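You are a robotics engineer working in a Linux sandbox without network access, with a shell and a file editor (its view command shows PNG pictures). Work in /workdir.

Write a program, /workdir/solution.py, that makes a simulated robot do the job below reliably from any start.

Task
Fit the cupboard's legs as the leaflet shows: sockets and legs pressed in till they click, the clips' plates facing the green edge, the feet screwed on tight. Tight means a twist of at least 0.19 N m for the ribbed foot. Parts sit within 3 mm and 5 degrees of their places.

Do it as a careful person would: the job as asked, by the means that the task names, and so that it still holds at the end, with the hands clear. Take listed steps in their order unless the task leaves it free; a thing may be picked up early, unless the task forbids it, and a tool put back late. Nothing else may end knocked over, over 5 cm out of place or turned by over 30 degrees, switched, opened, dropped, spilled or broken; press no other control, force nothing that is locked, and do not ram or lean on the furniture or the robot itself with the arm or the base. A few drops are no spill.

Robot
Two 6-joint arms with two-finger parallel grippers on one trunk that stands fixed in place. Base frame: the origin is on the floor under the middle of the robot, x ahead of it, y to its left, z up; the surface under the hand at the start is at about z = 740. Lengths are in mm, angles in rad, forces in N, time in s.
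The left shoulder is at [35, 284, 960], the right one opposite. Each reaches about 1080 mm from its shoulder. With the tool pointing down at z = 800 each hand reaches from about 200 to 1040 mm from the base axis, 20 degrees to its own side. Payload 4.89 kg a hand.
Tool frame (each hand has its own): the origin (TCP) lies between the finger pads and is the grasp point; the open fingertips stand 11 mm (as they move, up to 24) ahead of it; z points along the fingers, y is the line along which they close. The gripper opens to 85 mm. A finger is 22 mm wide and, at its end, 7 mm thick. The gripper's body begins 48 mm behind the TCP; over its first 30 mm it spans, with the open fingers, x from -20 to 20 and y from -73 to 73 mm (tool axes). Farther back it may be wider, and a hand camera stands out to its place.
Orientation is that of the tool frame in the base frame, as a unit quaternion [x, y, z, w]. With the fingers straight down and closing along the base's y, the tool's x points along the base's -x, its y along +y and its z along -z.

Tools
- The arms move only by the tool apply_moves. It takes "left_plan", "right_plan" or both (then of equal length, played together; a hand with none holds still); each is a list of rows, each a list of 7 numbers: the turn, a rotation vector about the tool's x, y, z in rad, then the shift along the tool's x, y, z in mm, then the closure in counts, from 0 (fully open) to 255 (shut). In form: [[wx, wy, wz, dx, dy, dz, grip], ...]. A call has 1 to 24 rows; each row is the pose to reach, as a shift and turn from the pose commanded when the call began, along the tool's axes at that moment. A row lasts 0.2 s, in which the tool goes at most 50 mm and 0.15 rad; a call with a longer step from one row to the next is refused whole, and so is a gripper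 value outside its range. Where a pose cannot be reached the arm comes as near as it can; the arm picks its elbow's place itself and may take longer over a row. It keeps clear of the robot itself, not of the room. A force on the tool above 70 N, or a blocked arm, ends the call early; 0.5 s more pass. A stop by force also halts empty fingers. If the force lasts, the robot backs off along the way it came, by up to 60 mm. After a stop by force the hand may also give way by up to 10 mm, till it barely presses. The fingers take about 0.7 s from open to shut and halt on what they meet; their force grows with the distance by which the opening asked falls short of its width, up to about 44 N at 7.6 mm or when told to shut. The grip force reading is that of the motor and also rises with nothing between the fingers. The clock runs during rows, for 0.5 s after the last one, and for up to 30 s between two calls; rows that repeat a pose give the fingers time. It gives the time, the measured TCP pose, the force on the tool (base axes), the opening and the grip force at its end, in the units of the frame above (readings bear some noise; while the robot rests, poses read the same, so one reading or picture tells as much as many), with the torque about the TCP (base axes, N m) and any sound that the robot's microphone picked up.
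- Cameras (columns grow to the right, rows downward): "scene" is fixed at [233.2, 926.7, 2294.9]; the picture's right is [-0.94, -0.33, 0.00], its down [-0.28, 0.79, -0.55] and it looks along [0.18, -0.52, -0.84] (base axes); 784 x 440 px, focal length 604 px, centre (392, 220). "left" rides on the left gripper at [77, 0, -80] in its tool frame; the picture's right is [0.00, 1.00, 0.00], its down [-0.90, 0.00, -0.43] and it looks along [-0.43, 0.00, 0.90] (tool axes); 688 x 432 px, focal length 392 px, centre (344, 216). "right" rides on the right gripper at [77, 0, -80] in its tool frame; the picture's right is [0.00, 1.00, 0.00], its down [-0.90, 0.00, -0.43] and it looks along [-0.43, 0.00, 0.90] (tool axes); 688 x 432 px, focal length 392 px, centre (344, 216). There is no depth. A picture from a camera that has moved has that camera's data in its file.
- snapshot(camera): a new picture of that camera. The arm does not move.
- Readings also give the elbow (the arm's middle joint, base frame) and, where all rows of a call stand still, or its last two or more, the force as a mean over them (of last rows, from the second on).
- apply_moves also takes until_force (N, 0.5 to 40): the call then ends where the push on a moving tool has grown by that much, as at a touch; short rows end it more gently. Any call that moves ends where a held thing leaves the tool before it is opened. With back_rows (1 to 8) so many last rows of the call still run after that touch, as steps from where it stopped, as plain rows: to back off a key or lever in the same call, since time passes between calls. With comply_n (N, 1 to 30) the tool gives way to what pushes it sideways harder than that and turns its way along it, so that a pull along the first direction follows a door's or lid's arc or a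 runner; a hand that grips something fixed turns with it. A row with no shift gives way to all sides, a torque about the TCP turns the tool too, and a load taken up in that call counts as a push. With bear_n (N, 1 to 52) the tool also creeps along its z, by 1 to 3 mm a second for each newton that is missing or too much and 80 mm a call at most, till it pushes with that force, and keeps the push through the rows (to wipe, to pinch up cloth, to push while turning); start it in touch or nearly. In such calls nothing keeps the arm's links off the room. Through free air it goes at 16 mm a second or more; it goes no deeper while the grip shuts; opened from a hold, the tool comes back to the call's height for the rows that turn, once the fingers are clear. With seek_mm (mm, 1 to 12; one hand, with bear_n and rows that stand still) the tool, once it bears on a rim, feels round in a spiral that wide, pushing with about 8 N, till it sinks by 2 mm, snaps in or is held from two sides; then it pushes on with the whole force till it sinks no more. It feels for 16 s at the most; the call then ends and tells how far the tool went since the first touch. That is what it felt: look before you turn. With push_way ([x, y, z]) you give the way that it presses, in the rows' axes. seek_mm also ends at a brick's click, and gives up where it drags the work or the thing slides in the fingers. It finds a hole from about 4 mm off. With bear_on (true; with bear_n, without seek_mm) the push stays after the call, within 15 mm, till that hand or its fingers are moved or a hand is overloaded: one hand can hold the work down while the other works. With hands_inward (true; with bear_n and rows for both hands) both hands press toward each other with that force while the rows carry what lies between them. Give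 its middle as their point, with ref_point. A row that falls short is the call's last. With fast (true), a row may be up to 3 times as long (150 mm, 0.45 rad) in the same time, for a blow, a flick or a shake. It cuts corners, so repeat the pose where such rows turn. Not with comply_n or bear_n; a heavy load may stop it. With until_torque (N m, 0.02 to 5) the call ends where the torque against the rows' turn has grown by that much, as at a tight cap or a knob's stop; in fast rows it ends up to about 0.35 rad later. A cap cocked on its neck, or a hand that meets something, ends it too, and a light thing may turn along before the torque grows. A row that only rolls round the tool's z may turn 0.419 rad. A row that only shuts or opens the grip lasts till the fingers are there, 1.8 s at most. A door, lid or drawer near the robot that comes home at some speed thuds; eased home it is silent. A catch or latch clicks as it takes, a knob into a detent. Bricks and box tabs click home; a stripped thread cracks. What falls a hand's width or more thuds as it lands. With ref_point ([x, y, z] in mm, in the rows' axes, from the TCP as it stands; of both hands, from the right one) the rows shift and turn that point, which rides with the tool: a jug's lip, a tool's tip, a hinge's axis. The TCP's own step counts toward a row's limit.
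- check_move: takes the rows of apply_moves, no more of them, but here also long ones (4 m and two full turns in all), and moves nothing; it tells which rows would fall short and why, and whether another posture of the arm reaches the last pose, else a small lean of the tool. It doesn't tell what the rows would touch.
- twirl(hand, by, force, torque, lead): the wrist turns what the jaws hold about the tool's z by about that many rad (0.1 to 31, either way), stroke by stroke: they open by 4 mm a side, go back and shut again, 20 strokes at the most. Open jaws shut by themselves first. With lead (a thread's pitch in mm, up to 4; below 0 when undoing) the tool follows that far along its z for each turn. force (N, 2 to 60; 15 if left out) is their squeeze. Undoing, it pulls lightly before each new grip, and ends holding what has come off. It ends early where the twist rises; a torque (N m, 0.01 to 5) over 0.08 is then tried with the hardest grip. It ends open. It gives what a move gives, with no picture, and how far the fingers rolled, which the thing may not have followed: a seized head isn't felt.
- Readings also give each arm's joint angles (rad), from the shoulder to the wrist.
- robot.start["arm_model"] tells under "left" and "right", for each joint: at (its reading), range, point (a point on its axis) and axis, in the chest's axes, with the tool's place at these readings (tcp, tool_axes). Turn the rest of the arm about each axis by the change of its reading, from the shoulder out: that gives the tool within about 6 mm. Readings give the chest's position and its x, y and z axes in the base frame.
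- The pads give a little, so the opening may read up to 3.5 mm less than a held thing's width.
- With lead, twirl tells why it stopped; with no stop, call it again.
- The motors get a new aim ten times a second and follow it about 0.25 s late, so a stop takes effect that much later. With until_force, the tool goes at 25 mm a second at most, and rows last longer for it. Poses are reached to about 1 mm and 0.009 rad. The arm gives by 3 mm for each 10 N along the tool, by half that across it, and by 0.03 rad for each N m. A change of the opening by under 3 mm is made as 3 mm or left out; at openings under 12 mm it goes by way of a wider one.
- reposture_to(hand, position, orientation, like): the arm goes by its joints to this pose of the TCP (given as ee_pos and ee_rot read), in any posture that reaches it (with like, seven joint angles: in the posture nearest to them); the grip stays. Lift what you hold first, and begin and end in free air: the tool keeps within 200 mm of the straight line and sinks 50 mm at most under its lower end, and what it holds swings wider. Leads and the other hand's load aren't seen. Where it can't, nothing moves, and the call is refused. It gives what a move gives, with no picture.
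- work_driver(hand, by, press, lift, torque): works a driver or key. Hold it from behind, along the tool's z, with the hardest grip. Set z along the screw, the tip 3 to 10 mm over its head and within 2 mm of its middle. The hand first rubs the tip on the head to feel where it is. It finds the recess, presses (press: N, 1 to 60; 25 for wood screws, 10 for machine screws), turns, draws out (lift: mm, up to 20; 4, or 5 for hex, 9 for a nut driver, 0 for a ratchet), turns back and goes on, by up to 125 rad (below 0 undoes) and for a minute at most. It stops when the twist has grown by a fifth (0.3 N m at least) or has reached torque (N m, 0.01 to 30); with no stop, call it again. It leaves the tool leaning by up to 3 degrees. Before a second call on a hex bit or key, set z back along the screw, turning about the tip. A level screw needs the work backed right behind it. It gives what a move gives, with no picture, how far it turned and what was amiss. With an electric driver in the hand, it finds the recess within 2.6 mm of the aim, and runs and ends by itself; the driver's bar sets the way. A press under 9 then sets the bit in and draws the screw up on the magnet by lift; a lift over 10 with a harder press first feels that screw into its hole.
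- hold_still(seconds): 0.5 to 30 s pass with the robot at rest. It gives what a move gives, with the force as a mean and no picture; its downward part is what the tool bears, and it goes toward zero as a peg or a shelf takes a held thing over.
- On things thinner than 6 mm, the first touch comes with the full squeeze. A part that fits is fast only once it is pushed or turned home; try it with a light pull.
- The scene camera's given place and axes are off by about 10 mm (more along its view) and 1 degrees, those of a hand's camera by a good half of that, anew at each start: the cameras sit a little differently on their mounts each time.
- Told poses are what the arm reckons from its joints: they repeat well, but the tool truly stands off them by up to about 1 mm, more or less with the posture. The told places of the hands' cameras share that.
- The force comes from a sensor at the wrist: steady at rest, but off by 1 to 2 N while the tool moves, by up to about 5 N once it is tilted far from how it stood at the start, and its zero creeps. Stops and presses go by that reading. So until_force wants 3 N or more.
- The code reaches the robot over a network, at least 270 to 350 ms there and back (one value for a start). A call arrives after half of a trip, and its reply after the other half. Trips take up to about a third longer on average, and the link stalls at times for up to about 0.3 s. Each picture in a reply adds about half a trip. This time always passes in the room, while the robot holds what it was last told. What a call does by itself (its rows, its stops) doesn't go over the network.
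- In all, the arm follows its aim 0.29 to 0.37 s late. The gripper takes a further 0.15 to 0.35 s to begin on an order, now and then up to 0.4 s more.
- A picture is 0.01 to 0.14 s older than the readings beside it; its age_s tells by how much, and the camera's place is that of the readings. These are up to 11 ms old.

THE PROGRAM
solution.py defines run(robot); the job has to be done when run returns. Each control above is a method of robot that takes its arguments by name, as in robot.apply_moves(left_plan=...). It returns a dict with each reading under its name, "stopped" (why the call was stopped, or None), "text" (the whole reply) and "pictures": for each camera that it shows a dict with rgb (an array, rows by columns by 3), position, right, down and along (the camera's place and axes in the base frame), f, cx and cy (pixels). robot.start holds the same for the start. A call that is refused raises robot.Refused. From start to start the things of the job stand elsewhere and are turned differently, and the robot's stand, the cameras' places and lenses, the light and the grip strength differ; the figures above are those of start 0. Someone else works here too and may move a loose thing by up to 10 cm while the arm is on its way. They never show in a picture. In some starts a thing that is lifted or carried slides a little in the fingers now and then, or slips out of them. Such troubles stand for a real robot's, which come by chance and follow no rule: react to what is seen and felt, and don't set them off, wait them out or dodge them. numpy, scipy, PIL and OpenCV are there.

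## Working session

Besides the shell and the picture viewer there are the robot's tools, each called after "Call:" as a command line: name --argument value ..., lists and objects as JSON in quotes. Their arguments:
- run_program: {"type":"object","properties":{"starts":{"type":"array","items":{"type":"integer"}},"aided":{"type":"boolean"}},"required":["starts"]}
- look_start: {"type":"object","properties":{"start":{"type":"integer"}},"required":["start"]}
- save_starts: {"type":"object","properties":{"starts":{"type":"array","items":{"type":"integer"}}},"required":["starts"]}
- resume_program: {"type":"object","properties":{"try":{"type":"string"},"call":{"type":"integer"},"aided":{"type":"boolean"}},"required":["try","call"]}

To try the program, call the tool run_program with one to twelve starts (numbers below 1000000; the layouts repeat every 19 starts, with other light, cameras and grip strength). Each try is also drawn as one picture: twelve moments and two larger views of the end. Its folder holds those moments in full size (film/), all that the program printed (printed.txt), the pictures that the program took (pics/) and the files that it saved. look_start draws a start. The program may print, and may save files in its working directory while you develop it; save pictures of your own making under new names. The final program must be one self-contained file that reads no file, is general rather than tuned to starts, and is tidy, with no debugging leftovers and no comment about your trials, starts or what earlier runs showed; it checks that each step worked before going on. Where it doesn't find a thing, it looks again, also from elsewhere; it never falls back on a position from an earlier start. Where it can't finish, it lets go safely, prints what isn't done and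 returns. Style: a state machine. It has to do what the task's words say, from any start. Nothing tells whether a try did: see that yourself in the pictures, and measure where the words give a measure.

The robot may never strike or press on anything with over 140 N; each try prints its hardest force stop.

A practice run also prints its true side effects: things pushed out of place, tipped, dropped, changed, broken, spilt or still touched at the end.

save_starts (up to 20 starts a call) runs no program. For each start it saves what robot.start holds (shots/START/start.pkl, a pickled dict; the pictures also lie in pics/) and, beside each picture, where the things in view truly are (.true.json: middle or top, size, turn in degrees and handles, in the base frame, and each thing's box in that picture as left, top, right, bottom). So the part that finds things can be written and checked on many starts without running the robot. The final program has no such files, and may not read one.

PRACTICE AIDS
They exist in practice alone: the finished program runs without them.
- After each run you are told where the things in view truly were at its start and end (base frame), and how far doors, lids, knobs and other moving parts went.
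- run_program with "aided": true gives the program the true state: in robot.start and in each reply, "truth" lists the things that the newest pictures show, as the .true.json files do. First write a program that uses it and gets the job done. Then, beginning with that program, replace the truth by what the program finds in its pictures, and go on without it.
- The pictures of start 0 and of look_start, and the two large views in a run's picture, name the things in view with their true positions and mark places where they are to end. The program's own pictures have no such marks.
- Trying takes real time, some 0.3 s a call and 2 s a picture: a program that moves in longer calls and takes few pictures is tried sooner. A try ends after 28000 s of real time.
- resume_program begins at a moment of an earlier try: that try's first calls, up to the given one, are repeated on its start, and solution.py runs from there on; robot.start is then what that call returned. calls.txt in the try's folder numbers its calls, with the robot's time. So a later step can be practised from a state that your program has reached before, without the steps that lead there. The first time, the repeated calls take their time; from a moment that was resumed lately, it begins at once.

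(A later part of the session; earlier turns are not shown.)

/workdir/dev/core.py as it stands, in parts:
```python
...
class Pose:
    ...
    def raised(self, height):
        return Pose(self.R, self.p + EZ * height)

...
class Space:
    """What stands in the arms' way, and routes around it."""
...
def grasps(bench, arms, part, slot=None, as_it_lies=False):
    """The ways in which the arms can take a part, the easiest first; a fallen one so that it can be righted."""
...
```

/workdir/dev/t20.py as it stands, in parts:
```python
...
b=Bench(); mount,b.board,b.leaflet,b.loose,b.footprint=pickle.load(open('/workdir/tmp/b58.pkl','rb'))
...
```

```bash
cd /workdir && cat src/60_machine.py
```

```text
# --------------------------------------------------------------------------- the state machine

class State(Enum):
    CALIBRATE = auto()      # learn the cameras' mounts and find the board and the leaflet
    SURVEY = auto()         # look the table over for loose parts
    CHOOSE = auto()         # pick the next part, arm and grasp
    APPROACH = auto()       # go near the part and measure it again
    PUSH = auto()           # free a part that lies too close to something
    GRASP = auto()
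    CARRY = auto()          # bring the part over its slot, or over a place to put it down
    AIM = auto()            # measure the part in the hand against the slot
    INSERT = auto()
    PUT_DOWN = auto()
    CHECK = auto()          # see how the part sits and what it still needs
    PRESS = auto()
    SET_CLIP = auto()       # turn a clip on its leg and push it down
    SCREW = auto()
    TIGHTEN = auto()
    SEARCH = auto()         # look around the place where a part went missing
    FIND_BOARD = auto()
    RECOVER = auto()
    INSPECT = auto()        # look at the finished work once more
    FINISH = auto()


SURVEY_SPOTS = ((600, 60), (560, 400), (880, 380), (880, 60))
CALIBRATION_VIEWS = ((330, 0, 0.15), (300, 1.2, -0.3), (300, -1.3, 0.15), (300, -2.3, -0.45))
STIFFNESS = 1.9             # of the arm, in N per mm
THREAD_PITCH = 3.0
TIGHT = 0.27                # N m; well over the 0.19 asked for, and short of the thread's hard stop
HARDEST_PRESS = 56.0
HEAVY = 4.0                 # N; more than any part weighs, less than a corner of the board
TOLERANCE = 2.5             # mm, of the 3 allowed
MOST_MISSES = 3             # of a slot, before the part is taken afresh
MOST_EFFORTS = 10           # on one slot
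MOST_SURVEYS = 4            # for one part
MOST_SETBACKS = 40
MOST_STEPS = 600


class Fitter:
    """Each state is a method that does one step, checks it and names the next state."""

    def __init__(self, robot):
        self.arms = [Arm(robot, side) for side in ("left", "right")]
        self.arm = self.arms[1]
        self.bench = Bench()
        self.way = self.held = self.goal = self.slot = self.seen = None
        self.last_place = None
        self.viewpoints = []
        self.setbacks = self.surveys = self.pushes = self.misses = 0
        self.board_lost = self.inspected = False

    def run(self):
        state, steps = State.CALIBRATE, 0
        while state is not State.FINISH and steps < MOST_STEPS and self.setbacks < MOST_SETBACKS:
            steps += 1
            try:
                state = getattr(self, state.name.lower())()
            except Setback as setback:
                print(f"{state.name.lower()}: {setback}")
                self.setbacks += 1
                state = State.RECOVER
        self.finish()

    # ---- moving and looking

    @property
    def other_arm(self):
        return next(arm for arm in self.arms if arm is not self.arm)

    @property
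    def load(self):
        return None if self.held is None else self.held(self.way.part.shape.points)

    def go(self, goal, opening=None):
        """Take a free way to the goal, if need be by way of an upright pose in the open."""
        arm, space = self.arm, self.bench.space()
        route = space.route(arm, goal, self.load)
        if route is None and (detour := space.route(arm, arm.hub, self.load)):
            arm.follow(detour)
            route = space.route(arm, goal, self.load)
        if route is None:
            raise Setback(f"no free way for the {arm.side} arm")
        arm.follow(route, opening)

    def use(self, arm):
        """Work with this arm; the other one goes to its rest."""
        if arm is not self.arm:
            self.go(self.arm.rest_pose)
            self.arm = arm
        if arm.level:
            self.bench.board = flat(*self.bench.board.p[:2], arm.level, self.bench.board.yaw)

    def look_at(self, target, distance, yaws=CIRCLE[::2], pitches=(0.3, 0, -0.25, -0.45)):
        """A picture of the target from a fresh side, or None if the arm can't get there."""
        if self.held is None:
            self.arm.set_fingers(OPEN)
        route = best_viewpoint(self.bench.space(), self.arm, np.asarray(target, float), distance,
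                               yaws, pitches, self.viewpoints, self.load)
        if route is None:
            return None
        self.arm.follow(route)
        view = self.arm.look()
        self.viewpoints.append(view.camera.p)
        return view

    def overview(self):
        """Pictures of this arm's half of the table."""
        yaws = CIRCLE[::2] if self.surveys else (0,)
        views = [self.look_at((x, self.arm.sign * y, TABLE_Z), 480, yaws, (0, -0.25)) for x, y in SURVEY_SPOTS]
        return [view for view in views if view]

    def look_for_leaflet(self, board):
        """Look over the board toward the back of the table; gives the picture that shows the leaflet, or None."""
        for side in (0, 1, -1):
            view = self.look_at(board.p + (360, 150 * side, 190), 560, [0.2 * side], (0.5, 0.6))
            if view and (leaflet := find_leaflet(view, board)):
                self.bench.leaflet = leaflet
                return view
        return None

    def look_closely(self, arm, wanted):
        """Measure a loose part afresh from near by."""
        bench, self.last_place = self.bench, wanted.middle
        self.use(arm)
        for _ in range(2):
            view = self.look_at(wanted.middle, 240, pitches=(0, -0.25, -0.45))
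            seen = [part for part in (bench.observe(view, wanted.kind) if view else [])
                    if part.kind == wanted.kind and apart(part.middle, wanted.middle) < 130]
            if seen:
                part = min(seen, key=lambda part: apart(part.middle, wanted.middle))
                bench.loose = [other for other in bench.loose if not other.overlaps(part)] + [part]
                return part
        bench.loose = [part for part in bench.loose if part is not wanted]
        raise Setback(f"a {wanted.kind} is not where it was")

    def over_slot(self):
        """The tool pose from which this arm presses or turns the part in the present slot."""
        pose = work_pose(self.bench, self.arm, self.slot)
        if pose is None:
            raise Setback(f"the {self.arm.side} arm can't get over the {self.slot.kind}")
        return pose

    def holds_part(self):
        return self.held is not None and abs(self.arm.gap - self.way.width) < 5

    def comes_free(self, height, unloaded):
        """Lift the held part. If it pulls the board up with it, lower it again."""
        arm = self.arm
        arm.lift(height)
        if unloaded - arm.force[2] < HEAVY:
            return True
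        arm.play(line(arm.aim, arm.aim.raised(-height), shift=LANDING_SHIFT))
        return False

    def let_go(self, height):
        self.arm.set_fingers(self.way.width + RELEASE)
        self.held = None
        self.arm.lift(height)

    def measure_held(self, view):
        """Find out how the part sits in the fingers; gives how far that differs from what was thought."""
        if not self.holds_part():
            raise Setback(f"the {self.way.part.kind} has left the fingers")
        fit = fit_held(view, self.way.part.kind, self.held)
        if fit.score < 0.35:
            raise Setback(f"the {self.way.part.kind} is not seen in the fingers")
        before, self.held = self.load, view.tool.inv() @ fit.pose
        return np.linalg.norm(self.load - before, axis=1).max()

    # ---- states that find things

    def calibrate(self):
        bench = self.bench
        for arm in self.arms:
            if arm.level:
                continue
            self.use(arm)
            views = self.overview()
            board = bench.board or find_board(views, TABLE_Z + BOARD_THICKNESS)
            if board is None:
                self.surveys += 1
                raise Setback("the board is not in sight")
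            ahead = self.look_for_leaflet(board)
            twist = 0.3 * np.sin(self.surveys)      # so that a second effort sees it from other sides
            views += filter(None, [self.look_at(board.p, distance, [arm.sign * (yaw + twist)], [pitch])
                                   for distance, yaw, pitch in CALIBRATION_VIEWS])
            result = calibrate_camera(views, board)
            if result is None:
                self.surveys += 1
                raise Setback("the board's holes don't add up")
            arm.mount, bench.board = result
            arm.level = bench.board.p[2]
            if ahead:
                ahead.mount = arm.mount
                bench.leaflet = find_leaflet(ahead, bench.board) or bench.leaflet
            for view in views:
                bench.observe(view)
        bench.mark_footprint()
        return State.CHOOSE

    def survey(self):
        kind = self.bench.due()[0].kind
        self.surveys += 1
        if self.surveys > MOST_SURVEYS:
            print(f"no {kind} can be found or taken")
            return State.FINISH
        for arm in (self.arm, self.other_arm):
            self.use(arm)
            for view in self.overview():
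                self.bench.observe(view, kind if self.surveys > 1 else None)
        return State.CHOOSE

    def search(self):
        bench, kind = self.bench, self.bench.due()[0].kind
        for distance in (300, 400, 300, 400):
            view = self.look_at((*self.last_place[:2], bench.table), distance)
            if view:
                bench.observe(view, kind)
            if len(bench.wanted()) >= sum(not slot.filled for slot in bench.due()):
                break
        return State.CHOOSE

    def find_board(self):
        bench, self.board_lost = self.bench, True
        views = list(filter(None, [self.look_at(bench.board.p, 450) for _ in range(2)]))
        board = find_board(views, bench.board.p[2])
        if board is None:
            raise Setback("the board is not in sight")
        bench.board = board
        if np.mean([bench.track_board(view, corner) for view in views for corner in CORNERS]) < 0.6:
            raise Setback("the board can't be measured")
        self.board_lost = False
        return State.CARRY if self.held else State.CHOOSE

    # ---- states that fetch a part

    def choose(self):
        bench = self.bench
        due = bench.due()
        if not due:
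            return State.FINISH if self.inspected else State.INSPECT
        self.slot = next((slot for slot in due if slot.filled), None)
        if self.slot:
            return State.CHECK
        parts = bench.wanted()
        ways = [way for part in parts for arm in self.arms if (way := direct_grasp(bench, arm, part))]
        self.way = min(ways, key=lambda way: way.cost + 0.7 * (way.arm is not self.arm) - way.part.score, default=None)
        for part in parts:
            if part.fallen or self.way is None:
                self.way = stopover_grasp(bench, self.arms, self.arms, part) or self.way
        if self.way:
            return State.APPROACH
        return State.PUSH if parts and self.pushes <= 2 * self.surveys + 1 else State.SURVEY

    def approach(self):
        bench, arm = self.bench, self.way.arm
        part = self.look_closely(arm, self.way.part)
        self.way = direct_grasp(bench, arm, part) or stopover_grasp(bench, [arm], self.arms, part)
        return State.GRASP if self.way else State.CHOOSE

    def push(self):
        bench = self.bench
        self.pushes += 1
        part = bench.wanted()[0]
        plan = best_push(bench, self.arms, part)
        part = self.look_closely(plan[0] if plan else self.arms[int(part.middle[1] < 0)], part)
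        plan = best_push(bench, [self.arm], part)
        if plan is None or stopover_grasp(bench, self.arms, self.arms, part):
            return State.CHOOSE
        arm, start, end = plan
        self.go(start.raised(PUSH_HOVER), 0)
        arm.set_fingers(0)
        if not arm.feel(start, 6):
            arm.feel(end, 10)
            arm.draw_back(arm.aim.moved(4 * unit(start.p - end.p)))
        arm.lift(PUSH_HOVER)
        bench.loose.remove(part)
        return State.SEARCH

    def grasp(self):
        arm, way = self.arm, self.way
        self.bench.failed_grasps.append(way.tool)
        self.go(way.standoff(), way.opening)
        if arm.feel(way.tool, 8):
            arm.draw_back(way.standoff())
            raise Setback(f"the fingers met something beside the {way.part.kind}")
        unloaded = arm.force[2]
        arm.set_fingers(0)
        if abs(arm.gap - way.width) > 3.5:
            arm.set_fingers(way.opening)
            arm.draw_back(way.standoff())
            raise Setback(f"the fingers did not close on the {way.part.kind}")
        self.bench.failed_grasps.pop()
        self.bench.loose.remove(way.part)
        self.held, self.misses = way.held, 0
        if not self.comes_free(30, unloaded):
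            arm.set_fingers(way.opening)
            self.board_lost = True
            raise Setback(f"the {way.part.kind} sticks in the board")
        return State.CARRY

    def carry(self):
        bench, way = self.bench, self.way
        if not self.holds_part():
            raise Setback(f"the {way.part.kind} has left the fingers")
        self.goal = best_slot(bench, way, self.held) if self.misses < MOST_MISSES else None
        if self.goal:
            self.go((bench.board @ self.goal.pose @ self.held.inv()).raised(RECIPES[way.part.kind].hover))
            return State.AIM
        self.goal = best_stopover(bench, self.arms, way, self.held) or best_stopover(bench, [], way, self.held)
        if self.goal is None:
            self.goal = Goal(None, way.part.pose, 0)
        self.go((self.goal.pose @ self.held.inv()).raised(STOPOVER_HOVER))
        return State.PUT_DOWN

    def put_down(self):
        goal = self.goal
        self.arm.feel((goal.pose @ self.held.inv()).raised(-8), 4)
        self.let_go(60)
        self.bench.loose.append(Part(self.way.part.kind, goal.pose, 2.0))
        return State.CHOOSE

    # ---- states that fit a part

    def aim(self):
        bench, part = self.bench, self.way.part
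        view = self.arm.look()
        was = bench.board(self.goal.slot.corner)
        slid = self.measure_held(view)
        if not bench.track_board(view, self.goal.slot.corner, [(part.shape, view.tool @ self.held)]):
            return State.FIND_BOARD
        return State.CARRY if slid > 6 or apart(was, bench.board(self.goal.slot.corner)) > 6 else State.INSERT

    def insert(self):
        arm, self.slot = self.arm, self.goal.slot
        recipe = RECIPES[self.slot.kind]
        home = self.bench.board @ self.goal.pose @ self.held.inv()
        arm.clicked, unloaded = False, arm.force[2]

        def shortfall():
            """How far the part is from home. A click counts for more, since it may have slid in the fingers."""
            if not self.holds_part():
                raise Setback(f"the {self.slot.kind} has left the fingers")
            return 0 if arm.clicked else arm.pose.p[2] - home.p[2]

        if not arm.feel(home.raised(recipe.entry + 8), 8):
            arm.feel(home.raised(-3 - recipe.push / STIFFNESS), recipe.push)
        if recipe.caught < shortfall() < recipe.entry + 5:
            arm.seek(recipe.push)
        height = shortfall()
        if height > recipe.caught and self.comes_free(15, unloaded):
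            print(f"the {self.slot.kind} stopped {height:.0f} mm short of its place")
            self.misses += 1
            arm.lift(recipe.hover - height - 15)
            return State.CARRY
        self.slot.filled, self.slot.fast = True, arm.clicked and self.slot.kind != "foot"
        self.let_go(max(recipe.hover, 60))
        self.viewpoints = []
        return State.CHECK

    def check(self):
        bench, slot = self.bench, self.slot
        shape, place = SHAPES[slot.kind], bench.board(slot.home.p)
        self.last_place = place
        yaws = CIRCLE[::2]
        if slot.kind == "clip":
            yaws = bench.board.yaw + np.pi / 2 + np.linspace(-1, 1, 7)
        elif not work_pose(bench, self.arm, slot) and work_pose(bench, self.other_arm, slot):
            self.use(self.other_arm)
        for _ in range(3):
            view = self.look_at(place + EZ * shape.middle[2], 230, yaws, (0.3, 0, -0.15))
            if view is None:
                self.use(self.other_arm)
                continue
            if not bench.track_board(view, slot.corner):
                return State.FIND_BOARD
            self.seen = bench.measure_slot(view, slot)
            if self.seen:
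                break
        else:
            slot.empty()
            raise Setback(f"the {slot.kind} is not in its place")
        return self.judge(slot)

    def judge(self, slot):
        """The next state for a part that was just seen in its slot."""
        offset, height = np.linalg.norm(self.seen.p[:2]), self.seen.p[2]
        high = height > TOLERANCE
        slot.efforts += 1
        if slot.efforts > MOST_EFFORTS:
            print(f"a {slot.kind} does not go home")
            return State.FINISH
        if slot.kind == "socket" and (height > RECIPES["socket"].caught or high and slot.efforts > 3):
            slot.empty()
            raise Setback("the socket stands beside its holes")
        if slot.kind in ("socket", "leg") and (high or not slot.fast):
            return State.PRESS
        turned = abs(self.seen.yaw) > np.radians(3 if slot.efforts < 4 else 4)
        if slot.kind == "clip" and (height > 2 * TOLERANCE or turned):
            return State.SET_CLIP
        if slot.kind == "foot" and (high or not slot.fast):
            return State.SCREW if high else State.TIGHTEN
        if max(offset, abs(height)) > TOLERANCE:
            return State.CHECK
        slot.done, self.viewpoints, self.surveys, self.pushes = True, [], 0, 0
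        return State.CHOOSE

    def press(self):
        """Push on a leg's top or a socket's plate, with the fingers shut so that they can't buckle."""
        arm, slot = self.arm, self.slot
        home, opening = self.over_slot(), WORK_FINGERS[slot.kind][1]
        start = home.raised(RECIPES[slot.kind].loose + 25)
        self.go(start)
        arm.set_fingers(opening)
        arm.clicked, unloaded = False, arm.force[2]
        if not arm.feel(home.raised(-6), 5):
            raise Setback(f"the fingers did not meet the {slot.kind}")
        if arm.pose.p[2] - home.p[2] > RECIPES[slot.kind].caught:
            slot.empty()
            raise Setback(f"the {slot.kind} stands too high to be pressed in")
        arm.set_fingers(0)
        push = 0
        for _ in range(16):
            stopped = arm.play([arm.aim.raised(-5 if push < 35 else -3)] * 3)
            push = arm.force[2] - unloaded
            if stopped or arm.clicked or push > HARDEST_PRESS:
                break
        slot.fast |= arm.clicked or push > HARDEST_PRESS
        arm.draw_back(arm.pose.raised(-2))      # ease off before the fingers open
        arm.set_fingers(opening)
        arm.draw_back(start)
        return State.CHECK

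    def set_clip(self):
        bench, slot = self.bench, self.slot
        home = bench.board @ slot.home
        clip = Part("clip", home @ flat(0, 0, max(self.seen.p[2], 1.5), self.seen.yaw))
        way = next(iter(grasps(bench, self.arms, clip, slot)), None)
        if way is None:
            raise Setback("the clip can't be reached")
        self.use(way.arm)
        arm = self.arm
        bench.failed_grasps.append(way.tool)    # so that a second effort goes another way
        self.go(way.standoff(), way.opening)
        if arm.feel(way.tool, 8):
            arm.draw_back(way.standoff())
            raise Setback("the fingers met something beside the clip")
        arm.set_fingers(0)
        left = self.seen.yaw - np.clip(self.seen.yaw, -0.5, 0.5)
        arm.feel(home @ Pose(rot(EZ * left)) @ way.held.inv(), 15)
        arm.set_fingers(way.opening)
        way.tool = arm.aim
        arm.draw_back(way.standoff())
        return State.CHECK

    def around_foot(self):
        """Bring the open fingers around the foot's flange; gives that pose."""
        tool = self.over_slot().raised(self.seen.p[2])
        self.arm.set_fingers(72)
        self.go(tool.raised(25))
        if self.arm.feel(tool, 8):
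            raise Setback("the fingers met something beside the foot")
        return tool

    def screw(self):
        tool = self.around_foot()
        for _ in range(3):
            if self.arm.twirl(12, THREAD_PITCH):
                break
        self.arm.roll_to(tool.raised(25))
        return State.CHECK

    def tighten(self):
        arm = self.arm
        self.around_foot()
        untwisted = arm.twist
        arm.set_fingers(0)
        for _ in range(30):
            twist = arm.twist - untwisted
            if twist > TIGHT:
                self.slot.fast = True
                break
            arm.play([arm.aim @ Pose(rot(EZ * (0.12 if twist < TIGHT - 0.1 else 0.05)))] * 3)
        arm.set_fingers(72)
        arm.lift(30)
        return State.CHECK

    # ---- states that put things right and end the job

    def recover(self):
        arm = self.arm
        if not all(arm.level for arm in self.arms):
            return State.CALIBRATE
        if self.holds_part():
            self.misses += 2
            arm.lift(30 if arm.aim.p[2] < self.bench.table + 250 else 0)
            return State.FIND_BOARD if self.board_lost else State.CARRY
        if self.held:
            self.last_place, self.held = (arm.pose @ self.held).p, None
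            for slot in self.bench.due():
                slot.filled |= apart(self.last_place, self.bench.board(slot.corner)) < 20   # it may have dropped in
        arm.set_fingers(min(arm.gap + RELEASE, OPEN))
        arm.lift(60)
        if self.board_lost:
            return State.FIND_BOARD
        return State.SEARCH if self.bench.due() and self.last_place is not None else State.CHOOSE

    def inspect(self):
        self.inspected = True
        for slot in self.bench.slots:
            if slot.kind == "clip":
                slot.done, slot.efforts = False, 0
        return State.CHOOSE

    def finish(self):
        try:
            if self.holds_part():
                height = self.arm.aim(self.load)[:, 2].min() - self.bench.table
                self.arm.feel(self.arm.aim.raised(-height - 8), 4)
                self.let_go(60)
            self.go(self.arm.hub.raised(80))
        except Setback as setback:
            print(f"finish: {setback}")
        left = [slot.kind for slot in self.bench.slots if not slot.done]
        print("not done: " + ", ".join(left) if left else "all parts are fitted")


def run(robot):
    Fitter(robot).run()
```

Call:
run_program --starts '[58]'

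```text
start 58: the program ran to its end; ended at 1493 s after 402 calls; force stops 0; side effects: none; picture: runs/041_start58/film.png
truly, at the start (base frame, mm): cupboard base middle [631.0, 50.0, 749.0], turned -90.0 degrees; orange plinth clip middle [759.0, 289.0, 750.0], turned 133.0 degrees; orange plinth clip middle [821.0, -125.0, 750.0], turned 144.0 degrees; leg socket middle [581.0, 349.0, 759.0], turned 39.0 degrees; grey leg middle [770.0, 389.0, 757.0], turned -167.0 degrees; ribbed foot middle [666.0, 293.0, 763.0], turned -91.0 degrees; leg socket middle [440.0, -267.0, 759.0], turned -174.0 degrees; grey leg middle [912.0, -235.0, 757.0], turned 75.0 degrees; ribbed foot middle [546.0, -245.0, 763.0], turned 164.0 degrees; leg socket middle [493.0, 296.0, 759.0], turned -87.0 degrees; grey leg middle [830.0, 239.0, 757.0], turned -96.0 degrees; ribbed foot middle [595.0, 458.0, 763.0], turned -169.0 degrees; leg socket middle [789.0, -211.0, 759.0], turned 171.0 degrees; grey leg middle [651.0, -282.0, 757.0], turned -109.0 degrees; ribbed foot middle [434.0, -82.0, 763.0], turned 39.0 degrees
truly, at the end (base frame, mm): cupboard base middle [630.0, 49.0, 749.0], turned -90.0 degrees; orange plinth clip middle [555.0, 180.0, 796.0], turned -90.0 degrees; orange plinth clip middle [555.0, -81.0, 796.0], turned -90.0 degrees; leg socket middle [722.0, 179.0, 766.0], turned 0.0 degrees; grey leg middle [562.0, 179.0, 818.0], turned -15.0 degrees; ribbed foot middle [722.0, 179.0, 867.0], turned -81.0 degrees; leg socket middle [561.0, -81.0, 767.0], turned 180.0 degrees; grey leg middle [561.0, -80.0, 818.0], turned 141.0 degrees; ribbed foot middle [721.0, -81.0, 867.0], turned -175.0 degrees; leg socket middle [562.0, 179.0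, 767.0], turned -90.0 degrees; grey leg middle [722.0, 179.0, 818.0], turned 165.0 degrees; ribbed foot middle [562.0, 179.0, 867.0], turned -179.0 degrees; leg socket middle [721.0, -81.0, 767.0], turned 180.0 degrees; grey leg middle [721.0, -81.0, 818.0], turned -164.0 degrees; ribbed foot middle [560.0, -80.0, 868.0], turned 64.0 degrees
grasp: the fingers did not close on the socket
all parts are fitted
```

```bash
cd /workdir && cat dev/sabotage4.py && cat dev/trace.py && sed -n 1,260p src/10_geometry.py
```

```text
# ---- development: tip parts over on purpose, then let the machine right them
import random
class Fake(Part):
    fallen=True
    @property
    def next_rest(self): return self.target
def _tip(F,kind,r,awkward):
    b=F.bench
    for p in sorted(b.wanted(),key=lambda p:random.random()):
        if p.fallen: continue
        p=F.look_closely(F.arms[int(p.middle[1]<0)],p); p.__class__=Fake; p.target=RESTS[kind][r]
        ways=grasps(b,[F.arm],p)
        if ways: break
        p.__class__=Part
    else: T('   ## cannot tip',kind); return None
    F.way=w=ways[0]; F.grasp(); sp=b.space(); best=None
    spots=free_spots(b,p); random.shuffle(spots); spots=[np.array([*p.middle[:2],b.table])]+spots
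    for spot in spots[:8]:
        poses=[resting(kind,rot(EZ*y)@w.rest,spot,spot[2])@t for y in CIRCLE for t in TWINS[kind]]
        c=placing_cost(sp,F.arm,[q@F.held.inv() for q in poses],w.width,45)
        for k in np.argsort(c):
            if np.isfinite(c[k]):
                hard=not grasps(b,F.arms,Part(kind,poses[k]))
                if best is None or hard==awkward and not best[1]: best=(poses[k],hard==awkward)
        if best and best[1]: break
    F.goal=Goal(None,best[0],0); F.go((best[0]@F.held.inv()).raised(45)); F.put_down()
    T('   ## TIPPED',kind,r,'awkward' if awkward and best[1] else '',best[0].p); return b.loose[-1]
_sg=stopover_grasp; _force=[0]
def stopover_grasp(bench,takers,arms,part):
    if _force[0] and part.fallen:
        for way in grasps(bench,takers,part,as_it_lies=True)[:3]:
            if best_stopover(bench,arms,way,way.held): return way
    return _sg(bench,takers,arms,part)
def _run(robot):
    F=Fitter(robot); F.calibrate(); b=F.bench; random.seed(int(b.board.p[0]*100))
    for kind,r,force in (('clip',1,0),('clip',2,0),('clip',1,1),('clip',2,1),('socket',1,1),('foot',1,1),('leg',1,0)):
        for s in b.slots: s.done=s.kind!=kind
        try: part=_tip(F,kind,r,False)
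        except Setback as e: T('   ## tip failed',e); part=None; F.recover()
        if not part: continue
        state=State.CHOOSE; _force[0]=force; F.surveys=F.pushes=0
        for n in range(30):
            if state is State.FINISH or state is State.APPROACH and not any(p.fallen for p in b.wanted()): break
            try:
                was=state; state=getattr(F,state.name.lower())()
                if was is State.PUT_DOWN: _force[0]=0
                if was is State.GRASP: T('   ## gap',F.arm.gap,'width',F.way.width,'as it lies' if F.way.rest is F.way.part.pose.R else 'righting','tilt',round(np.degrees(tilt(F.way.part.pose.R))),_truth(F.way.part.middle))
            except Setback as e: print(state.name,e); state=State.RECOVER
        p=b.loose[-1]; q=F.look_closely(F.arm,p); _print('RESULT',kind,r,force,'steps',n,'moved %.0f'%apart(p.middle,q.middle),'fallen' if q.fallen else 'ok',_truth(q.middle))
    F.go(F.arm.hub.raised(80))


# ---- development tracing
import pickle, time
np.set_printoptions(precision=1,suppress=True,linewidth=200)
_log=open('trace.txt','w'); _pics=[]
def T(*a): print(*a,file=_log,flush=True)
def _p(p): return f'{p.p} yaw {np.degrees(p.yaw):.1f} ax {p.axis*100}'
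_print=print
def print(*a,**k):
    _print(*a,**k)
    if 'file' not in k: _print('  !!',*a,file=_log,flush=True)
_F=[None]; _state=['']
def _wrap(name):
    f=getattr(Fitter,name)
    def g(self):
        _F[0]=self; _state[0]=name; t=time.process_time(); T(f'[{self.arm.reading["time_s"]:.0f}s #{_n[0]}] {name.upper()} {self.arm.side}')
        r=f(self)
        if name=='choose' and r is State.APPROACH: w=self.way; T('    ',w.part.kind,'tilt %.0f'%np.degrees(tilt(w.part.pose.R)),w.part.middle,w.arm.side,'lean %.0f open %.0f cost %.1f'%(np.degrees(lean(w.tool)),w.opening,w.cost),'cpu %.1f'%(time.process_time()-t))
        if name in('calibrate','survey','search'): T('    ',[(p.kind,round(np.degrees(tilt(p.pose.R))),p.middle.round()[:2].tolist(),round(p.score,2)) for p in self.bench.loose], _p(self.bench.board), self.bench.leaflet and _p(self.bench.leaflet))
        return r
    setattr(Fitter,name,g)
for _s in State: _wrap(_s.name.lower())
_n=[0]; _call=Arm.call
def call(self,control,**a):
    r=_call(self,control,**a); _n[0]+=1
    h=[l for l in r['text'].split('\n') if l.startswith(('heard','stopped','fingers rolled')) or 'reach' in l]
    st=_F[0]
    if h or 'until_force' in a or abs(self.force).max()>6 or _state[0]=='tighten' and abs(self.twist)>.12: T('      ',control,self.pose.p,'F',self.force,'tw',self.twist,'gap',self.gap,[x[:90] for x in h if 'changed by as much' not in x])
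    return r
Arm.call=call
def look(self):
    r=self.robot.snapshot(camera=self.side); _n[0]+=1
    view=View(r['pictures'][self.side],told_camera(r['pictures'][self.side])@self.told_mount.inv(),self.mount,self.gap)
    miss=self.aim.inv()@view.tool
    self.aim=self.aim@Pose(rot(0.5*rotvec(miss.R)),0.5*miss.p)
    b=_F[0].bench; view.n=len(_pics)
    _pics.append(dict(pic={k:(cv2.imencode('.png',v,[cv2.IMWRITE_PNG_COMPRESSION,1])[1] if k=='rgb' else v) for k,v in r['pictures'][self.side].items()},tool=(view.tool.R,view.tool.p),mount=(self.mount.R,self.mount.p),gap=self.gap,truth=r.get('truth'),side=self.side,
        board=b.board and (b.board.R,b.board.p),held=_F[0].held and (_F[0].held.R,_F[0].held.p),slots=[(s.filled,s.fast,s.done) for s in b.slots]))
    T('       look',view.n,'miss',miss.p); _last[0]=r.get('truth')
    return view
_last=[None]
Arm.look=look
def _truth(c):
    if not _last[0]: return ''
    t=min(_last[0],key=lambda t:np.linalg.norm(np.array(t['centre'])-c)); return f" | truth {t['name']} {t['centre']} yaw {t['yaw']} tilt {t['tilt']}"
_fh=fit_held
def fit_held(view,kind,held):
    f=_fh(view,kind,held); d=(view.tool@held).inv()@f.pose; c=f.pose(SHAPES[kind].middle)
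    T('       held',kind,'shift',view.tool.R.T@(c-(view.tool@held)(SHAPES[kind].middle)),'turn',np.degrees(rotvec(d.R)),'score %.2f'%f.score,c,_truth(c)); return f
_lift=Arm.lift; _un=[None]
def lift(self,h):
    _lift(self,h)
    if _un[0] is not None: T('       pull %.1f'%(_un[0]-self.force[2])); _un[0]=None
Arm.lift=lift
_cf=Fitter.comes_free
def comes_free(self,h,unloaded): _un[0]=unloaded; return _cf(self,h,unloaded)
Fitter.comes_free=comes_free
_tb=Bench.track_board
def track_board(self,view,corner,blockers=()):
    w=self.board; ok=_tb(self,view,corner,blockers); T('       board',ok,self.board(corner)-w(corner),'%.2f'%np.degrees(self.board.yaw-w.yaw)); return ok
Bench.track_board=track_board
_ms=Bench.measure_slot
def measure_slot(self,view,slot):
    r=_ms(self,view,slot); T('       slot',slot.kind,slot.corner[:2],r and _p(r),_truth(self.board(slot.home(SHAPES[slot.kind].middle)))); return r
Bench.measure_slot=measure_slot
_run=run
def run(robot):
    try: _run(robot)
    finally: pickle.dump(_pics,open('views.pkl','wb'))
"""Fit a cupboard's legs in the leaflet's order: sockets, legs, plinth clips, feet.

The hand cameras are calibrated on the holes in the cupboard's base. Parts are found by colour
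and measured by fitting their edges. A state machine then fetches, fits and checks them one by
one. Lengths are in mm, angles in rad, forces in N.
"""
import copy
import itertools
import re
from dataclasses import dataclass
from enum import Enum, auto

import cv2
import numpy as np
from scipy.optimize import least_squares
from scipy.spatial.transform import Rotation

EX, EY, EZ = np.eye(3)
SIGNS = list(itertools.product((-1, 1), repeat=2))


# ------------------------------------------------------------------------------------ geometry

def rot(vector):
    return Rotation.from_rotvec(vector).as_matrix()


def rotvec(matrix):
    return Rotation.from_matrix(matrix).as_rotvec()


def unit(v):
    return v / np.maximum(np.linalg.norm(v, axis=-1, keepdims=True), 1e-9)


def heading(v):
    return np.arctan2(v[1], v[0])


def wrap(angle, period=2 * np.pi):
    return (angle + period / 2) % period - period / 2


def tilt(turn):
    """How far a turn takes z from the vertical."""
    return np.arccos(np.clip(turn[2, 2], -1, 1))


def apart(a, b):
    """Distance of two points as seen from above."""
    return float(np.hypot(a[0] - b[0], a[1] - b[1]))


class Pose:
    """A rigid placement; calling it carries points from its own frame to the outer one."""

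    def __init__(self, R=np.eye(3), p=(0, 0, 0)):
        self.R, self.p = np.asarray(R, float), np.array(p, float)

    def __matmul__(self, other):
        return Pose(self.R @ other.R, self(other.p))

    def __call__(self, points):
        return np.asarray(points, float) @ self.R.T + self.p

    def inv(self):
        return Pose(self.R.T, -self.R.T @ self.p)

    def moved(self, shift=(0, 0, 0), turn=(0, 0, 0)):
        return Pose(rot(turn) @ self.R, self.p + shift)

    def raised(self, height):
        return Pose(self.R, self.p + EZ * height)

    @property
    def axis(self):
        return self.R[:, 2]

    @property
    def yaw(self):
        return heading(self.R[:, 0])


def flat(x, y, z, yaw=0.0):
    return Pose(rot(EZ * yaw), (x, y, z))


def spins(count):
    """Evenly spaced turns about z."""
    return [Pose(rot(EZ * 2 * np.pi * k / count)) for k in range(count)]


def tool_axes(yaw, pitch=0.0):
    """Fingers down with a level closing line; a positive pitch lowers the camera's side."""
    return rot(EZ * yaw) @ rot(-EY * pitch) @ np.diag([-1.0, 1.0, -1.0])


class Shape:
    """A union of tubes along z (x, y, radius, bore, z0, z1) and boxes (low, high corner).

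    Rings (x, y, radius, z) are circles that show on its surface.
    """

    def __init__(self, tubes=(), boxes=(), rings=()):
        self.tubes, self.rings = list(tubes), list(rings)
        self.boxes = [np.sort(np.array(box, float), axis=0) for box in boxes]
        around = np.linspace(0, 2 * np.pi, 20, endpoint=False)
        self.hulls = [np.array([(x + r * np.cos(a), y + r * np.sin(a), z) for a in around for z in (z0, z1)])
                      for x, y, r, _, z0, z1 in self.tubes]
        self.hulls += [np.array(list(itertools.product(*box.T))) for box in self.boxes]
        self.points = np.vstack(self.hulls)
        self.skin = self.edges(EX * 1e3, spacing=8)[0]
        self.middle = (self.points.min(0) + self.points.max(0)) / 2
        self.size = np.linalg.norm(self.points - self.middle, axis=1).max()

    def plus(self, other, at):
        x, y, z = at
        return Shape(self.tubes + [(a + x, b + y, r, bore, z0 + z, z1 + z) for a, b, r, bore, z0, z1 in other.tubes],
                     self.boxes + [box + at for box in other.boxes],
                     self.rings + [(a + x, b + y, r, c + z) for a, b, r, c in other.rings])

    def distance(self, points):
        """Signed distance of points from the outside of the shape."""
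        beyond = [np.stack([np.hypot(points[..., 0] - x, points[..., 1] - y) - r,
                            np.maximum(z0 - points[..., 2], points[..., 2] - z1)], -1)
                  for x, y, r, _, z0, z1 in self.tubes]
        beyond += [np.maximum(low - points, points - high) for low, high in self.boxes]
        return np.min([np.linalg.norm(np.maximum(d, 0), axis=-1) + np.minimum(d.max(-1), 0) for d in beyond], axis=0)

    def hides(self, points, eye, grown=-0.25):
        """Which points the shape, grown by so much, hides from the eye."""
        ray = eye - points
        ray[np.abs(ray) < 1e-9] = 1e-9
        hidden = np.zeros(len(points), bool)

        def within(x, y, r):
            off = points[:, :2] - (x, y)
            a, b = (ray[:, :2] ** 2).sum(1), (off * ray[:, :2]).sum(1)
            root = np.sqrt(np.maximum(b * b - a * ((off * off).sum(1) - r * r), 0))
            return (-b - root) / a, (-b + root) / a

        for x, y, r, bore, z0, z1 in self.tubes:
            enter, leave = within(x, y, r + grown)
            ends = (np.array([[z0 - grown], [z1 + grown]]) - points[:, 2]) / ray[:, 2]
            enter, leave = np.maximum(enter, ends.min(0)).clip(0), np.minimum(leave, ends.max(0)).clip(None, 1)
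            hit = enter < leave
            if bore:
                first, last = within(x, y, bore - grown)
                hit &= (enter < first) | (leave > last)
            hidden |= hit
        for low, high in self.boxes:
            a, b = (low - grown - points) / ray, (high + grown - points) / ray
            hidden |= np.minimum(a, b).max(1).clip(0) < np.maximum(a, b).min(1).clip(None, 1)
        return hidden

    def edges(self, eye, spacing=2.5):
        """Points on the edges and outlines as seen from the eye, with their tangents."""
        points, tangents = [], []

        def circle(x, y, r, z):
            a = np.linspace(0, 2 * np.pi, max(20, int(2 * np.pi * r / spacing)), endpoint=False)
            points.append(np.c_[x + r * np.cos(a), y + r * np.sin(a), np.full(len(a), z)])
            tangents.append(np.c_[-np.sin(a), np.cos(a), 0 * a])

        def line(start, way):
            n = int(np.linalg.norm(way) / spacing)
            points.append(start + np.arange(1, n)[:, None] / max(n, 1) * way)
            tangents.append(np.tile(unit(way), (max(n - 1, 0), 1)))

        for x, y, r, bore, z0, z1 in self.tubes:
            for radius, z in itertools.product((r, bore) if bore else (r,), (z0, z1)):
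                circle(x, y, radius, z)
            spread = np.arccos(min(1, r / max(apart(eye, (x, y)), 1e-6)))
            for a in heading(eye[:2] - (x, y)) + np.array([-spread, spread]):
                line(np.array([x + r * np.cos(a), y + r * np.sin(a), z0]), EZ * (z1 - z0))
        for ring in self.rings:
            circle(*ring)
        for box, k, i, j in itertools.product(self.boxes, range(3), (0, 1), (0, 1)):
            start = box[np.roll((0, i, j), k), range(3)]
            line(start, np.eye(3)[k] * (box[1, k] - box[0, k]))
        return np.vstack(points), np.vstack(tangents)


# -------------------------------------------------------------------------- the things at hand

TABLE_Z = 740.0
WORKTOP = Shape(boxes=[((280, -750, TABLE_Z - 1), (1150, 750, TABLE_Z))])    # where things are looked for
BOARD_THICKNESS = 18.0

# The board's frame lies on its upper face amid the holes, with the green edge toward -y.
CORNERS = [np.array([130.0 * sx, 80.0 * sy, 0]) for sy in (1, -1) for sx in (-1, 1)]
PEGS = [np.array([19.0 * sx, 19.0 * sy, 0]) for sx, sy in SIGNS]
HOLES = np.array([corner + peg for corner in CORNERS for peg in PEGS])
BOARD = Shape(boxes=[((-182, -140, -18), (182, 130, 0)), ((-182, -151.6, -18), (182, -140, 0))],
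              rings=[(x, y, 4.55, 0) for x, y, _ in HOLES])

# The leaflet's frame lies in the middle of its lower edge, with y up its leaning face.
LEAFLET = Shape(boxes=[((-210, 0, -2), (210, 302, 0))])
LEAFLET_LEAN = rot(EX * 1.075)

# Each part's frame is as it is fitted: z up its axis from the face that it sits on.
SOCKET = Shape(tubes=[(0, 0, 21.3, 17.4, 4.2, 27.7)] + [(x, y, 3.9, 0, -10.5, 0.6) for x, y, _ in PEGS],
               boxes=[((-27.8, -27.8, 0.6), (27.8, 27.8, 4.2))])
LEG = Shape(tubes=[(0, 0, 16.9, 0, 0, 80.2), (0, 0, 15.2, 0, 80.2, 107.5), (0, 0, 13, 0, 107.5, 110)])
CLIP = Shape(tubes=[(0, 0, 20.9, 17.5, 0.4, 20)],
             boxes=[((-23.7, -33.9, 0.4), (23.7, -30, 20)), ((-8, -30, 0.4), (8, -19, 20))])
FOOT = Shape(tubes=[(0, 0, 20.1, 0, 0.6, 36.1), (0, 0, 27.9, 0, 36.1, 45)],
             rings=[(0, 0, 15.9, 46.2), (0, 0, 22, 46.2)])
SHAPES = {"socket": SOCKET, "leg": LEG, "clip": CLIP, "foot": FOOT}

# From as near as the fingers, the chamfer of a socket's bore shows too.
NEAR_SOCKET = Shape([(0, 0, 21.3, 19.2, 4.2, 27.7), *SOCKET.tubes[1:]], SOCKET.boxes, rings=[(0, 0, 17.3, 26.1)])

# The other poses in which a part looks the same.
TWINS = {"socket": spins(4), "leg": spins(2), "foot": spins(2), "clip": [Pose(), Pose(rot(EY * np.pi), 20.4 * EZ)]}


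def tipped(degrees):
    return rot(EY * np.radians(degrees))


# The ways in which a part can lie on a level surface, its usual one first.
RESTS = {"socket": [tipped(0), tipped(105.5), tipped(180)],
         "leg": [tipped(90), tipped(0)],
         "clip": [tipped(0), tipped(90) @ rot(-EZ * 0.091), rot(EX * np.pi / 2)],
         "foot": [tipped(0), tipped(77.6), tipped(180)]}

# The hand's camera in the tool's frame, as it is meant to sit: x to the picture's right, y down it.
MOUNT = Pose(rot(-EY * np.arctan2(0.4304, 0.9026)) @ rot(EZ * np.pi / 2), (76.7, 0, -80.1))


def fingertip(gap):
    """How far the fingertips stand ahead of the tool's origin at this opening."""
    return np.sqrt(57.15 ** 2 - (gap / 2 - 5.1) ** 2) - 32.2


def finger_shape(gap):
    """The fingers and their links in the tool's frame, as far as the hand's camera sees them."""
    y, tip = gap / 2, fingertip(gap)
    return Shape(boxes=[((-x, side * y0, z0), (x, side * y1, z1)) for side in (-1, 1) for x, y0, y1, z0, z1 in (
        (11, y, y + 7, tip - 39, tip), (8, y + 7, y + 14, tip - 39, tip - 12),
        (18, y, y + 12, tip - 56, tip - 42), (14, y + 6, y + 22, tip - 60, tip - 41))])


def hand_balls(gap):
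    """Balls (x, y, z, radius) that fill the hand with its camera, in the tool's frame."""
    y, tip = gap / 2, fingertip(gap)
    finger = [(x, y + 3.5, tip - 4, 4) for x in (-7, 7)] + [(x, y + 6, tip - z, 7) for x in (-5, 5) for z in (15, 27)]
    finger += [(x, y + 12, tip - 44, 13) for x in (-6, 6)] + [(x, 8, -52, 7) for x in (-17, 17)]
    finger += [(0, y / 2 + 34, -48, 19), (0, 54, -75, 20), (0, 14, -71, 22)]
    balls = [(x, side * y, z, r) for x, y, z, r in finger for side in (-1, 1)]
    balls += [(0, 0, z, r) for z, r in ((-120, 41), (-150, 42), (-185, 42), (-220, 45), (-255, 48))]
    return np.array(balls + [(81, 0, -96, 22), (55, 0, -113, 12), (-41, 0, -99, 24)], float)


@dataclass(eq=False)
class Part:
    kind: str
    pose: Pose
    score: float = 0.0          # how well the picture bore it out
```

```bash
cd /workdir && sed -n 260,340p src/10_geometry.py; grep -n "RECIPES = " -A 22 src/*.py
```

```text
    score: float = 0.0          # how well the picture bore it out
    detail: float = 0.0         # that picture's pixels per mm

    def __post_init__(self):
        if self.kind == "clip" and self.pose.axis[2] < 0:
            self.pose = self.pose @ TWINS["clip"][1]

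    @property
    def shape(self):
        return SHAPES[self.kind]

    @property
    def middle(self):
        return self.pose(self.shape.middle)

    @property
    def fallen(self):
        return abs(tilt(self.pose.R) - tilt(RESTS[self.kind][0])) > 0.12

    @property
    def next_rest(self):
        """How it is best put down: in its usual way, or on its side if that is too far to turn it in one go."""
        usual, sideways = RESTS[self.kind][:2]
        return sideways if tilt(self.pose.R) - tilt(usual) > 2.1 else usual

    @property
    def merit(self):
        return self.score + 0.2 * self.detail

    def overlaps(self, other):
        """Whether the two take up the same room, so that only one of them can be real."""
        return (apart(self.middle, other.middle) < 33
                or self.shape.distance((self.pose.inv() @ other.pose)(other.shape.skin)).min() < -8)
src/40_bench.py:31:RECIPES = {"socket": Recipe((0, 1, 2, 3), (Grip(42.8, (0, 0, 17)), Grip(55.6, (0, 0, 2.4), 4)),
src/40_bench.py-32-                            seat=0, entry=11, loose=6, hover=50, turns=4, push=28),
src/40_bench.py-33-           "leg": Recipe((0, 1, 2, 3), (Grip(34, (0, 0, 58)),),
src/40_bench.py-34-                         seat=5, entry=23, loose=4, hover=45, turns=24, push=14),
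src/40_bench.py-35-           "clip": Recipe((2, 3), (Grip(42, (0, 0, 14)), Grip(54.8, (0, -6.5, 10.2), 2)),
src/40_bench.py-36-                          seat=28, entry=87.5, loose=0, hover=112, turns=1, push=9),
src/40_bench.py-37-           "foot": Recipe((0, 1, 2, 3), (Grip(55.5, (0, 0, 40)), Grip(40.2, (0, 0, 14))),
src/40_bench.py-38-                          seat=85.7, entry=30, loose=9, hover=70, turns=12, push=6)}
src/40_bench.py-39-
src/40_bench.py-40-
src/40_bench.py-41-@dataclass(eq=False)
src/40_bench.py-42-class Slot:
src/40_bench.py-43-    """The place of one part on the board."""
src/40_bench.py-44-    kind: str
src/40_bench.py-45-    corner: np.ndarray
src/40_bench.py-46-    filled: bool = False        # a part stands in it
src/40_bench.py-47-    fast: bool = False          # that part has clicked or is screwed tight
src/40_bench.py-48-    done: bool = False          # it was seen to sit right
src/40_bench.py-49-    efforts: int = 0
src/40_bench.py-50-
src/40_bench.py-51-    @property
src/40_bench.py-52-    def home(self):
src/40_bench.py-53-        return Pose(p=self.corner + EZ * RECIPES[self.kind].seat)
```

```bash
cd /workdir && python - <<'E'
s=open('dev/sabotage4.py').read()
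s=s.replace("        ways=grasps(b,[F.arm],p)\n","""        global surface_under
        _su=surface_under; surface_under=lambda *a:_su(*a)-2.0
        _t=b.table; _c=Space.cost
        def cost(self,arm,poses,openings,least=None,**k):
            return _c(self,arm,[q.raised(3) for q in poses],openings,**({} if least is None else dict(least=least)),**k)
        Space.cost=cost
        try: ways=grasps(b,[F.arm],p)
        finally: surface_under=_su; Space.cost=_c
""")
s=s.replace("(('clip',1,0),('clip',2,0),('clip',1,1),('clip',2,1),('socket',1,1),('foot',1,1),('leg',1,0))","(('clip',1,0),('clip',1,0),('clip',1,1))")
open('dev/sabotage5.py','w').write(s)
E
grep -n "def cost" -A 22 src/40_bench.py; cat dev/t23.py | head -40
```

```text
from t20 import *
import multiprocessing as mp,time
feet=list(b.loose)
def one(a):
    kind,r,seed=a; rng=np.random.default_rng(seed)
    order=list(RECIPES); n=0
    for s in b.slots:
        on=order.index(s.kind)<order.index(kind)
        if s.kind==kind: n+=1; on=n==1
        s.filled=s.fast=s.done=on
    b.loose=list(feet); b.failed_grasps=[]
    while 1:
        x,y=rng.uniform(450,900),rng.uniform(-420,450); c=np.array([x,y,0.]); z=surface_under(c,b.board)
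        turn=RESTS[kind][r] if r<len(RESTS[kind]) else rot(EX*rng.uniform(.25,.8)*rng.choice([-1,1]))@rot(EZ*rng.uniform(0,6.3))@RESTS[kind][0]
        spin=rot(EZ*np.pi/2*rng.integers(4)) if kind=='socket' else TWINS['clip'][rng.integers(2)].R if kind=='clip' else np.eye(3)
        p=Part(kind,resting(kind,rot(EZ*rng.uniform(0,6.3))@turn@spin,c,z),1.7)
        pts=p.pose(p.shape.skin)
        if b.may_lie_at(c+60*EX) and np.ptp(surface_under(pts,b.board))==0 and all(s.distance(q.inv()(pts)).min()>12 for s,q in b.space().things if s is not BOARD) and (z>b.table or BOARD.distance(b.board.inv()(pts)).min()>12): break
    b.loose.append(p)
    log=[]; start=p.middle.round().tolist()
    for step in range(10):
        if any(direct_grasp(b,arm,p,1) for arm in arms): return kind,r,True,start,''.join(log),len(log)
        w=stopover_grasp(b,arms,arms,p)
        if w:
            arm=w.arm; arm.aim=arm.hub; sp=b.space()
            if not sp.route(arm,w.standoff()): log.append('r'); b.failed_grasps.append(w.tool); continue
            g=best_stopover(b,arms,w,w.held); b.loose.remove(p); arm.aim=w.tool.raised(30); arm.reading=dict(arm.reading); arm.reading[arm.side+'_finger_gap']=w.width
            load=w.held(p.shape.points); sp=b.space(); goal=(g.pose@w.held.inv()).raised(STOPOVER_HOVER)
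            ok=sp.route(arm,goal,load)
            if not ok and sp.route(arm,arm.hub,load): arm.aim=arm.hub; ok=sp.route(arm,goal,load)
            arm.reading[arm.side+'_finger_gap']=85
            if not ok: return kind,r,False,start,''.join(log)+'R',0
            p=Part(kind,g.pose,2.); b.loose.append(p); log.append('s')
        else:
            plan=best_push(b,arms,p)
            if not plan: break
            p.pose=p.pose.moved(unit(plan[2].p-plan[1].p)*25); log.append('p')
    return kind,r,False,start,''.join(log),0
kinds=sys.argv[2:] or list(RECIPES)
jobs=[(k,r,s) for k in kinds for r in range(1,len(RESTS[k])+1) for s in range(int(sys.argv[1]))]
```

```bash
cd /workdir && cat src/40_bench.py
```

```text
# ----------------------------------------------------------------------------------- the bench

@dataclass
class Grip:
    """A stretch of a part that the fingers can hold."""
    width: float
    pinch: tuple        # the point between the fingertips
    turns: int = 24     # at how many turns about the part's axis, counted from its y


@dataclass
class Recipe:
    """How one kind of part is held and fitted. Heights are along its axis."""
    corners: tuple      # the corners that take one
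    grips: tuple        # the usual grip, then those for a fallen part
    seat: float         # its height above the board when it is home
    entry: float        # how far above home it first meets its counterpart
    loose: float        # how far above home it stands when it is merely set in
    hover: float        # how far above home it is held for aiming
    turns: int          # at how many turns about its axis it may be set in
    push: float         # the force with which it is set in

    @property
    def caught(self):
        """From how far above home on it has missed its counterpart."""
        return self.loose + min(9, (self.entry - self.loose) / 2)


# In the leaflet's order.
RECIPES = {"socket": Recipe((0, 1, 2, 3), (Grip(42.8, (0, 0, 17)), Grip(55.6, (0, 0, 2.4), 4)),
                            seat=0, entry=11, loose=6, hover=50, turns=4, push=28),
           "leg": Recipe((0, 1, 2, 3), (Grip(34, (0, 0, 58)),),
                         seat=5, entry=23, loose=4, hover=45, turns=24, push=14),
           "clip": Recipe((2, 3), (Grip(42, (0, 0, 14)), Grip(54.8, (0, -6.5, 10.2), 2)),
                          seat=28, entry=87.5, loose=0, hover=112, turns=1, push=9),
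           "foot": Recipe((0, 1, 2, 3), (Grip(55.5, (0, 0, 40)), Grip(40.2, (0, 0, 14))),
                          seat=85.7, entry=30, loose=9, hover=70, turns=12, push=6)}


@dataclass(eq=False)
class Slot:
    """The place of one part on the board."""
    kind: str
    corner: np.ndarray
    filled: bool = False        # a part stands in it
    fast: bool = False          # that part has clicked or is screwed tight
    done: bool = False          # it was seen to sit right
    efforts: int = 0

    @property
    def home(self):
        return Pose(p=self.corner + EZ * RECIPES[self.kind].seat)

    def empty(self):
        self.filled, self.fast, self.done, self.efforts = False, False, False, 0


LEG_SHOULDER = 57.0     # how far above its home a clip can hang on the leg
BOARD_LEEWAY = (2, 2, 0.2, 0.0005, 0.0005, 0.004)


class Bench:
    """What is known of the board, of the parts on and around it, and of the leaflet."""

    def __init__(self):
        self.board = self.leaflet = None
        self.loose = []
        self.footprint = None       # outline of the part of the table that is known to bear things
        self.failed_grasps = []     # tool poses
        self.slots = [Slot(kind, CORNERS[k]) for kind, recipe in RECIPES.items() for k in recipe.corners]

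    @property
    def table(self):
        return self.board.p[2] - BOARD_THICKNESS

    def due(self):
        """The slots that are left of the leaflet's present step."""
        left = [slot for slot in self.slots if not slot.done]
        return [slot for slot in left if slot.kind == left[0].kind]

    def wanted(self):
        """The loose parts for that step, the one longest out of sight first."""
        return [part for part in self.loose if part.kind == self.due()[0].kind]

    def standing(self, slot):
        """The shape and the pose of the part in a slot."""
        height = 0 if slot.fast or slot.done else RECIPES[slot.kind].loose
        return SHAPES[slot.kind], (self.board @ slot.home).raised(height)

    def built(self, without=None):
        """The parts that stand in their slots."""
        return [self.standing(slot) for slot in self.slots if slot.filled and slot is not without]

    def space(self, without=None):
        things = [(LEAFLET, self.leaflet)] if self.leaflet else []
        if self.board is None:
            return Space(things, TABLE_Z + 60)
        things += [(BOARD, self.board)] + self.built(without)
        things += [(part.shape, part.pose) for part in self.loose if part is not without]
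        return Space(things, self.table)

    def mark_footprint(self):
        """A table's top is convex, so it reaches at least around all that lies on it."""
        points = list(self.board(BOARD.points))
        points += [part.middle for part in self.loose if part.score > 1.45 and not part.fallen]
        self.footprint = cv2.convexHull(np.float32(points)[:, :2].copy())

    def inland(self, place):
        """How far a place lies inside the footprint."""
        return cv2.pointPolygonTest(self.footprint, (float(place[0]), float(place[1])), True)

    def may_lie_at(self, place):
        """Whether a place is on the table and not under the leaflet."""
        if self.leaflet:
            x, y, _ = flat(*self.leaflet.p, self.leaflet.yaw).inv()(place)
            if abs(x) < 215 and y > 5:
                return False
        return WORKTOP.distance(np.array([*place[:2], TABLE_Z - 0.5])) < 0

    def observe(self, view, may_lean=None):
        """Bring the list of loose parts up to date with a picture; gives those that it shows."""
        finder = Finder(view, self, may_lean)
        seen = []
        for part in finder.parts():
            same = [old for old in self.loose if old.overlaps(part)]
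            if all(part.merit > old.merit - 0.1 or finder.is_gone(old) for old in same):
                self.loose = [old for old in self.loose if old not in same] + [part]
            seen.append(part)
        self.loose = [part for part in self.loose if part in seen or not finder.is_gone(part)]
        return seen

    def track_board(self, view, corner, blockers=()):
        """Fit the board afresh around one of its corners; gives whether it was found there."""
        shape, blockers = BOARD, [*blockers, *((part.shape, part.pose) for part in self.loose)]
        for slot in self.slots:
            if slot.filled and slot.done and slot.kind in ("socket", "leg"):
                shape = shape.plus(SHAPES[slot.kind], slot.home.p)
            elif slot.filled:
                blockers.append(self.standing(slot))
        for search, slack in ((2, 1), (12, 6)):
            fit = fit_edges(view, shape, self.board, np.multiply(BOARD_LEEWAY, (slack, slack, 1, 1, 1, slack)),
                            search=search, blockers=blockers, around=(self.board(corner), 170))
            if fit.score > 0.55:
                x, y, _ = fit.pose(corner) - rot(EZ * fit.pose.yaw) @ corner
                self.board = flat(x, y, self.board.p[2], fit.pose.yaw)
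                return True
        return False

    def measure_slot(self, view, slot):
        """The pose of a slot's part relative to its home, or None if the picture doesn't show it there."""
        home, blockers = self.board @ slot.home, self.built(without=slot)
        leeway = (0.7, 0.7, 4, 0.01, 0.01, 0.1 if slot.kind == "clip" else 0.01)
        near = [Pose(p=EZ * height) for height in np.arange(0, RECIPES[slot.kind].caught, 2)]
        far = []
        if slot.kind == "clip":
            near = [flat(0, 0, 0, turn) for turn in np.linspace(-0.4, 0.4, 9)]
            far = [turn.raised(height) for turn in spins(48) for height in (0, LEG_SHOULDER)]
        for starts, least in ((near, 0.65), (near + far, 0.4)):
            fits = [fit_edges(view, SHAPES[slot.kind], home @ start, leeway, blockers=blockers) for start in starts]
            best = max(fits, key=lambda fit: fit.score)
            if best.score > least:
                return home.inv() @ best.pose
        return None
```

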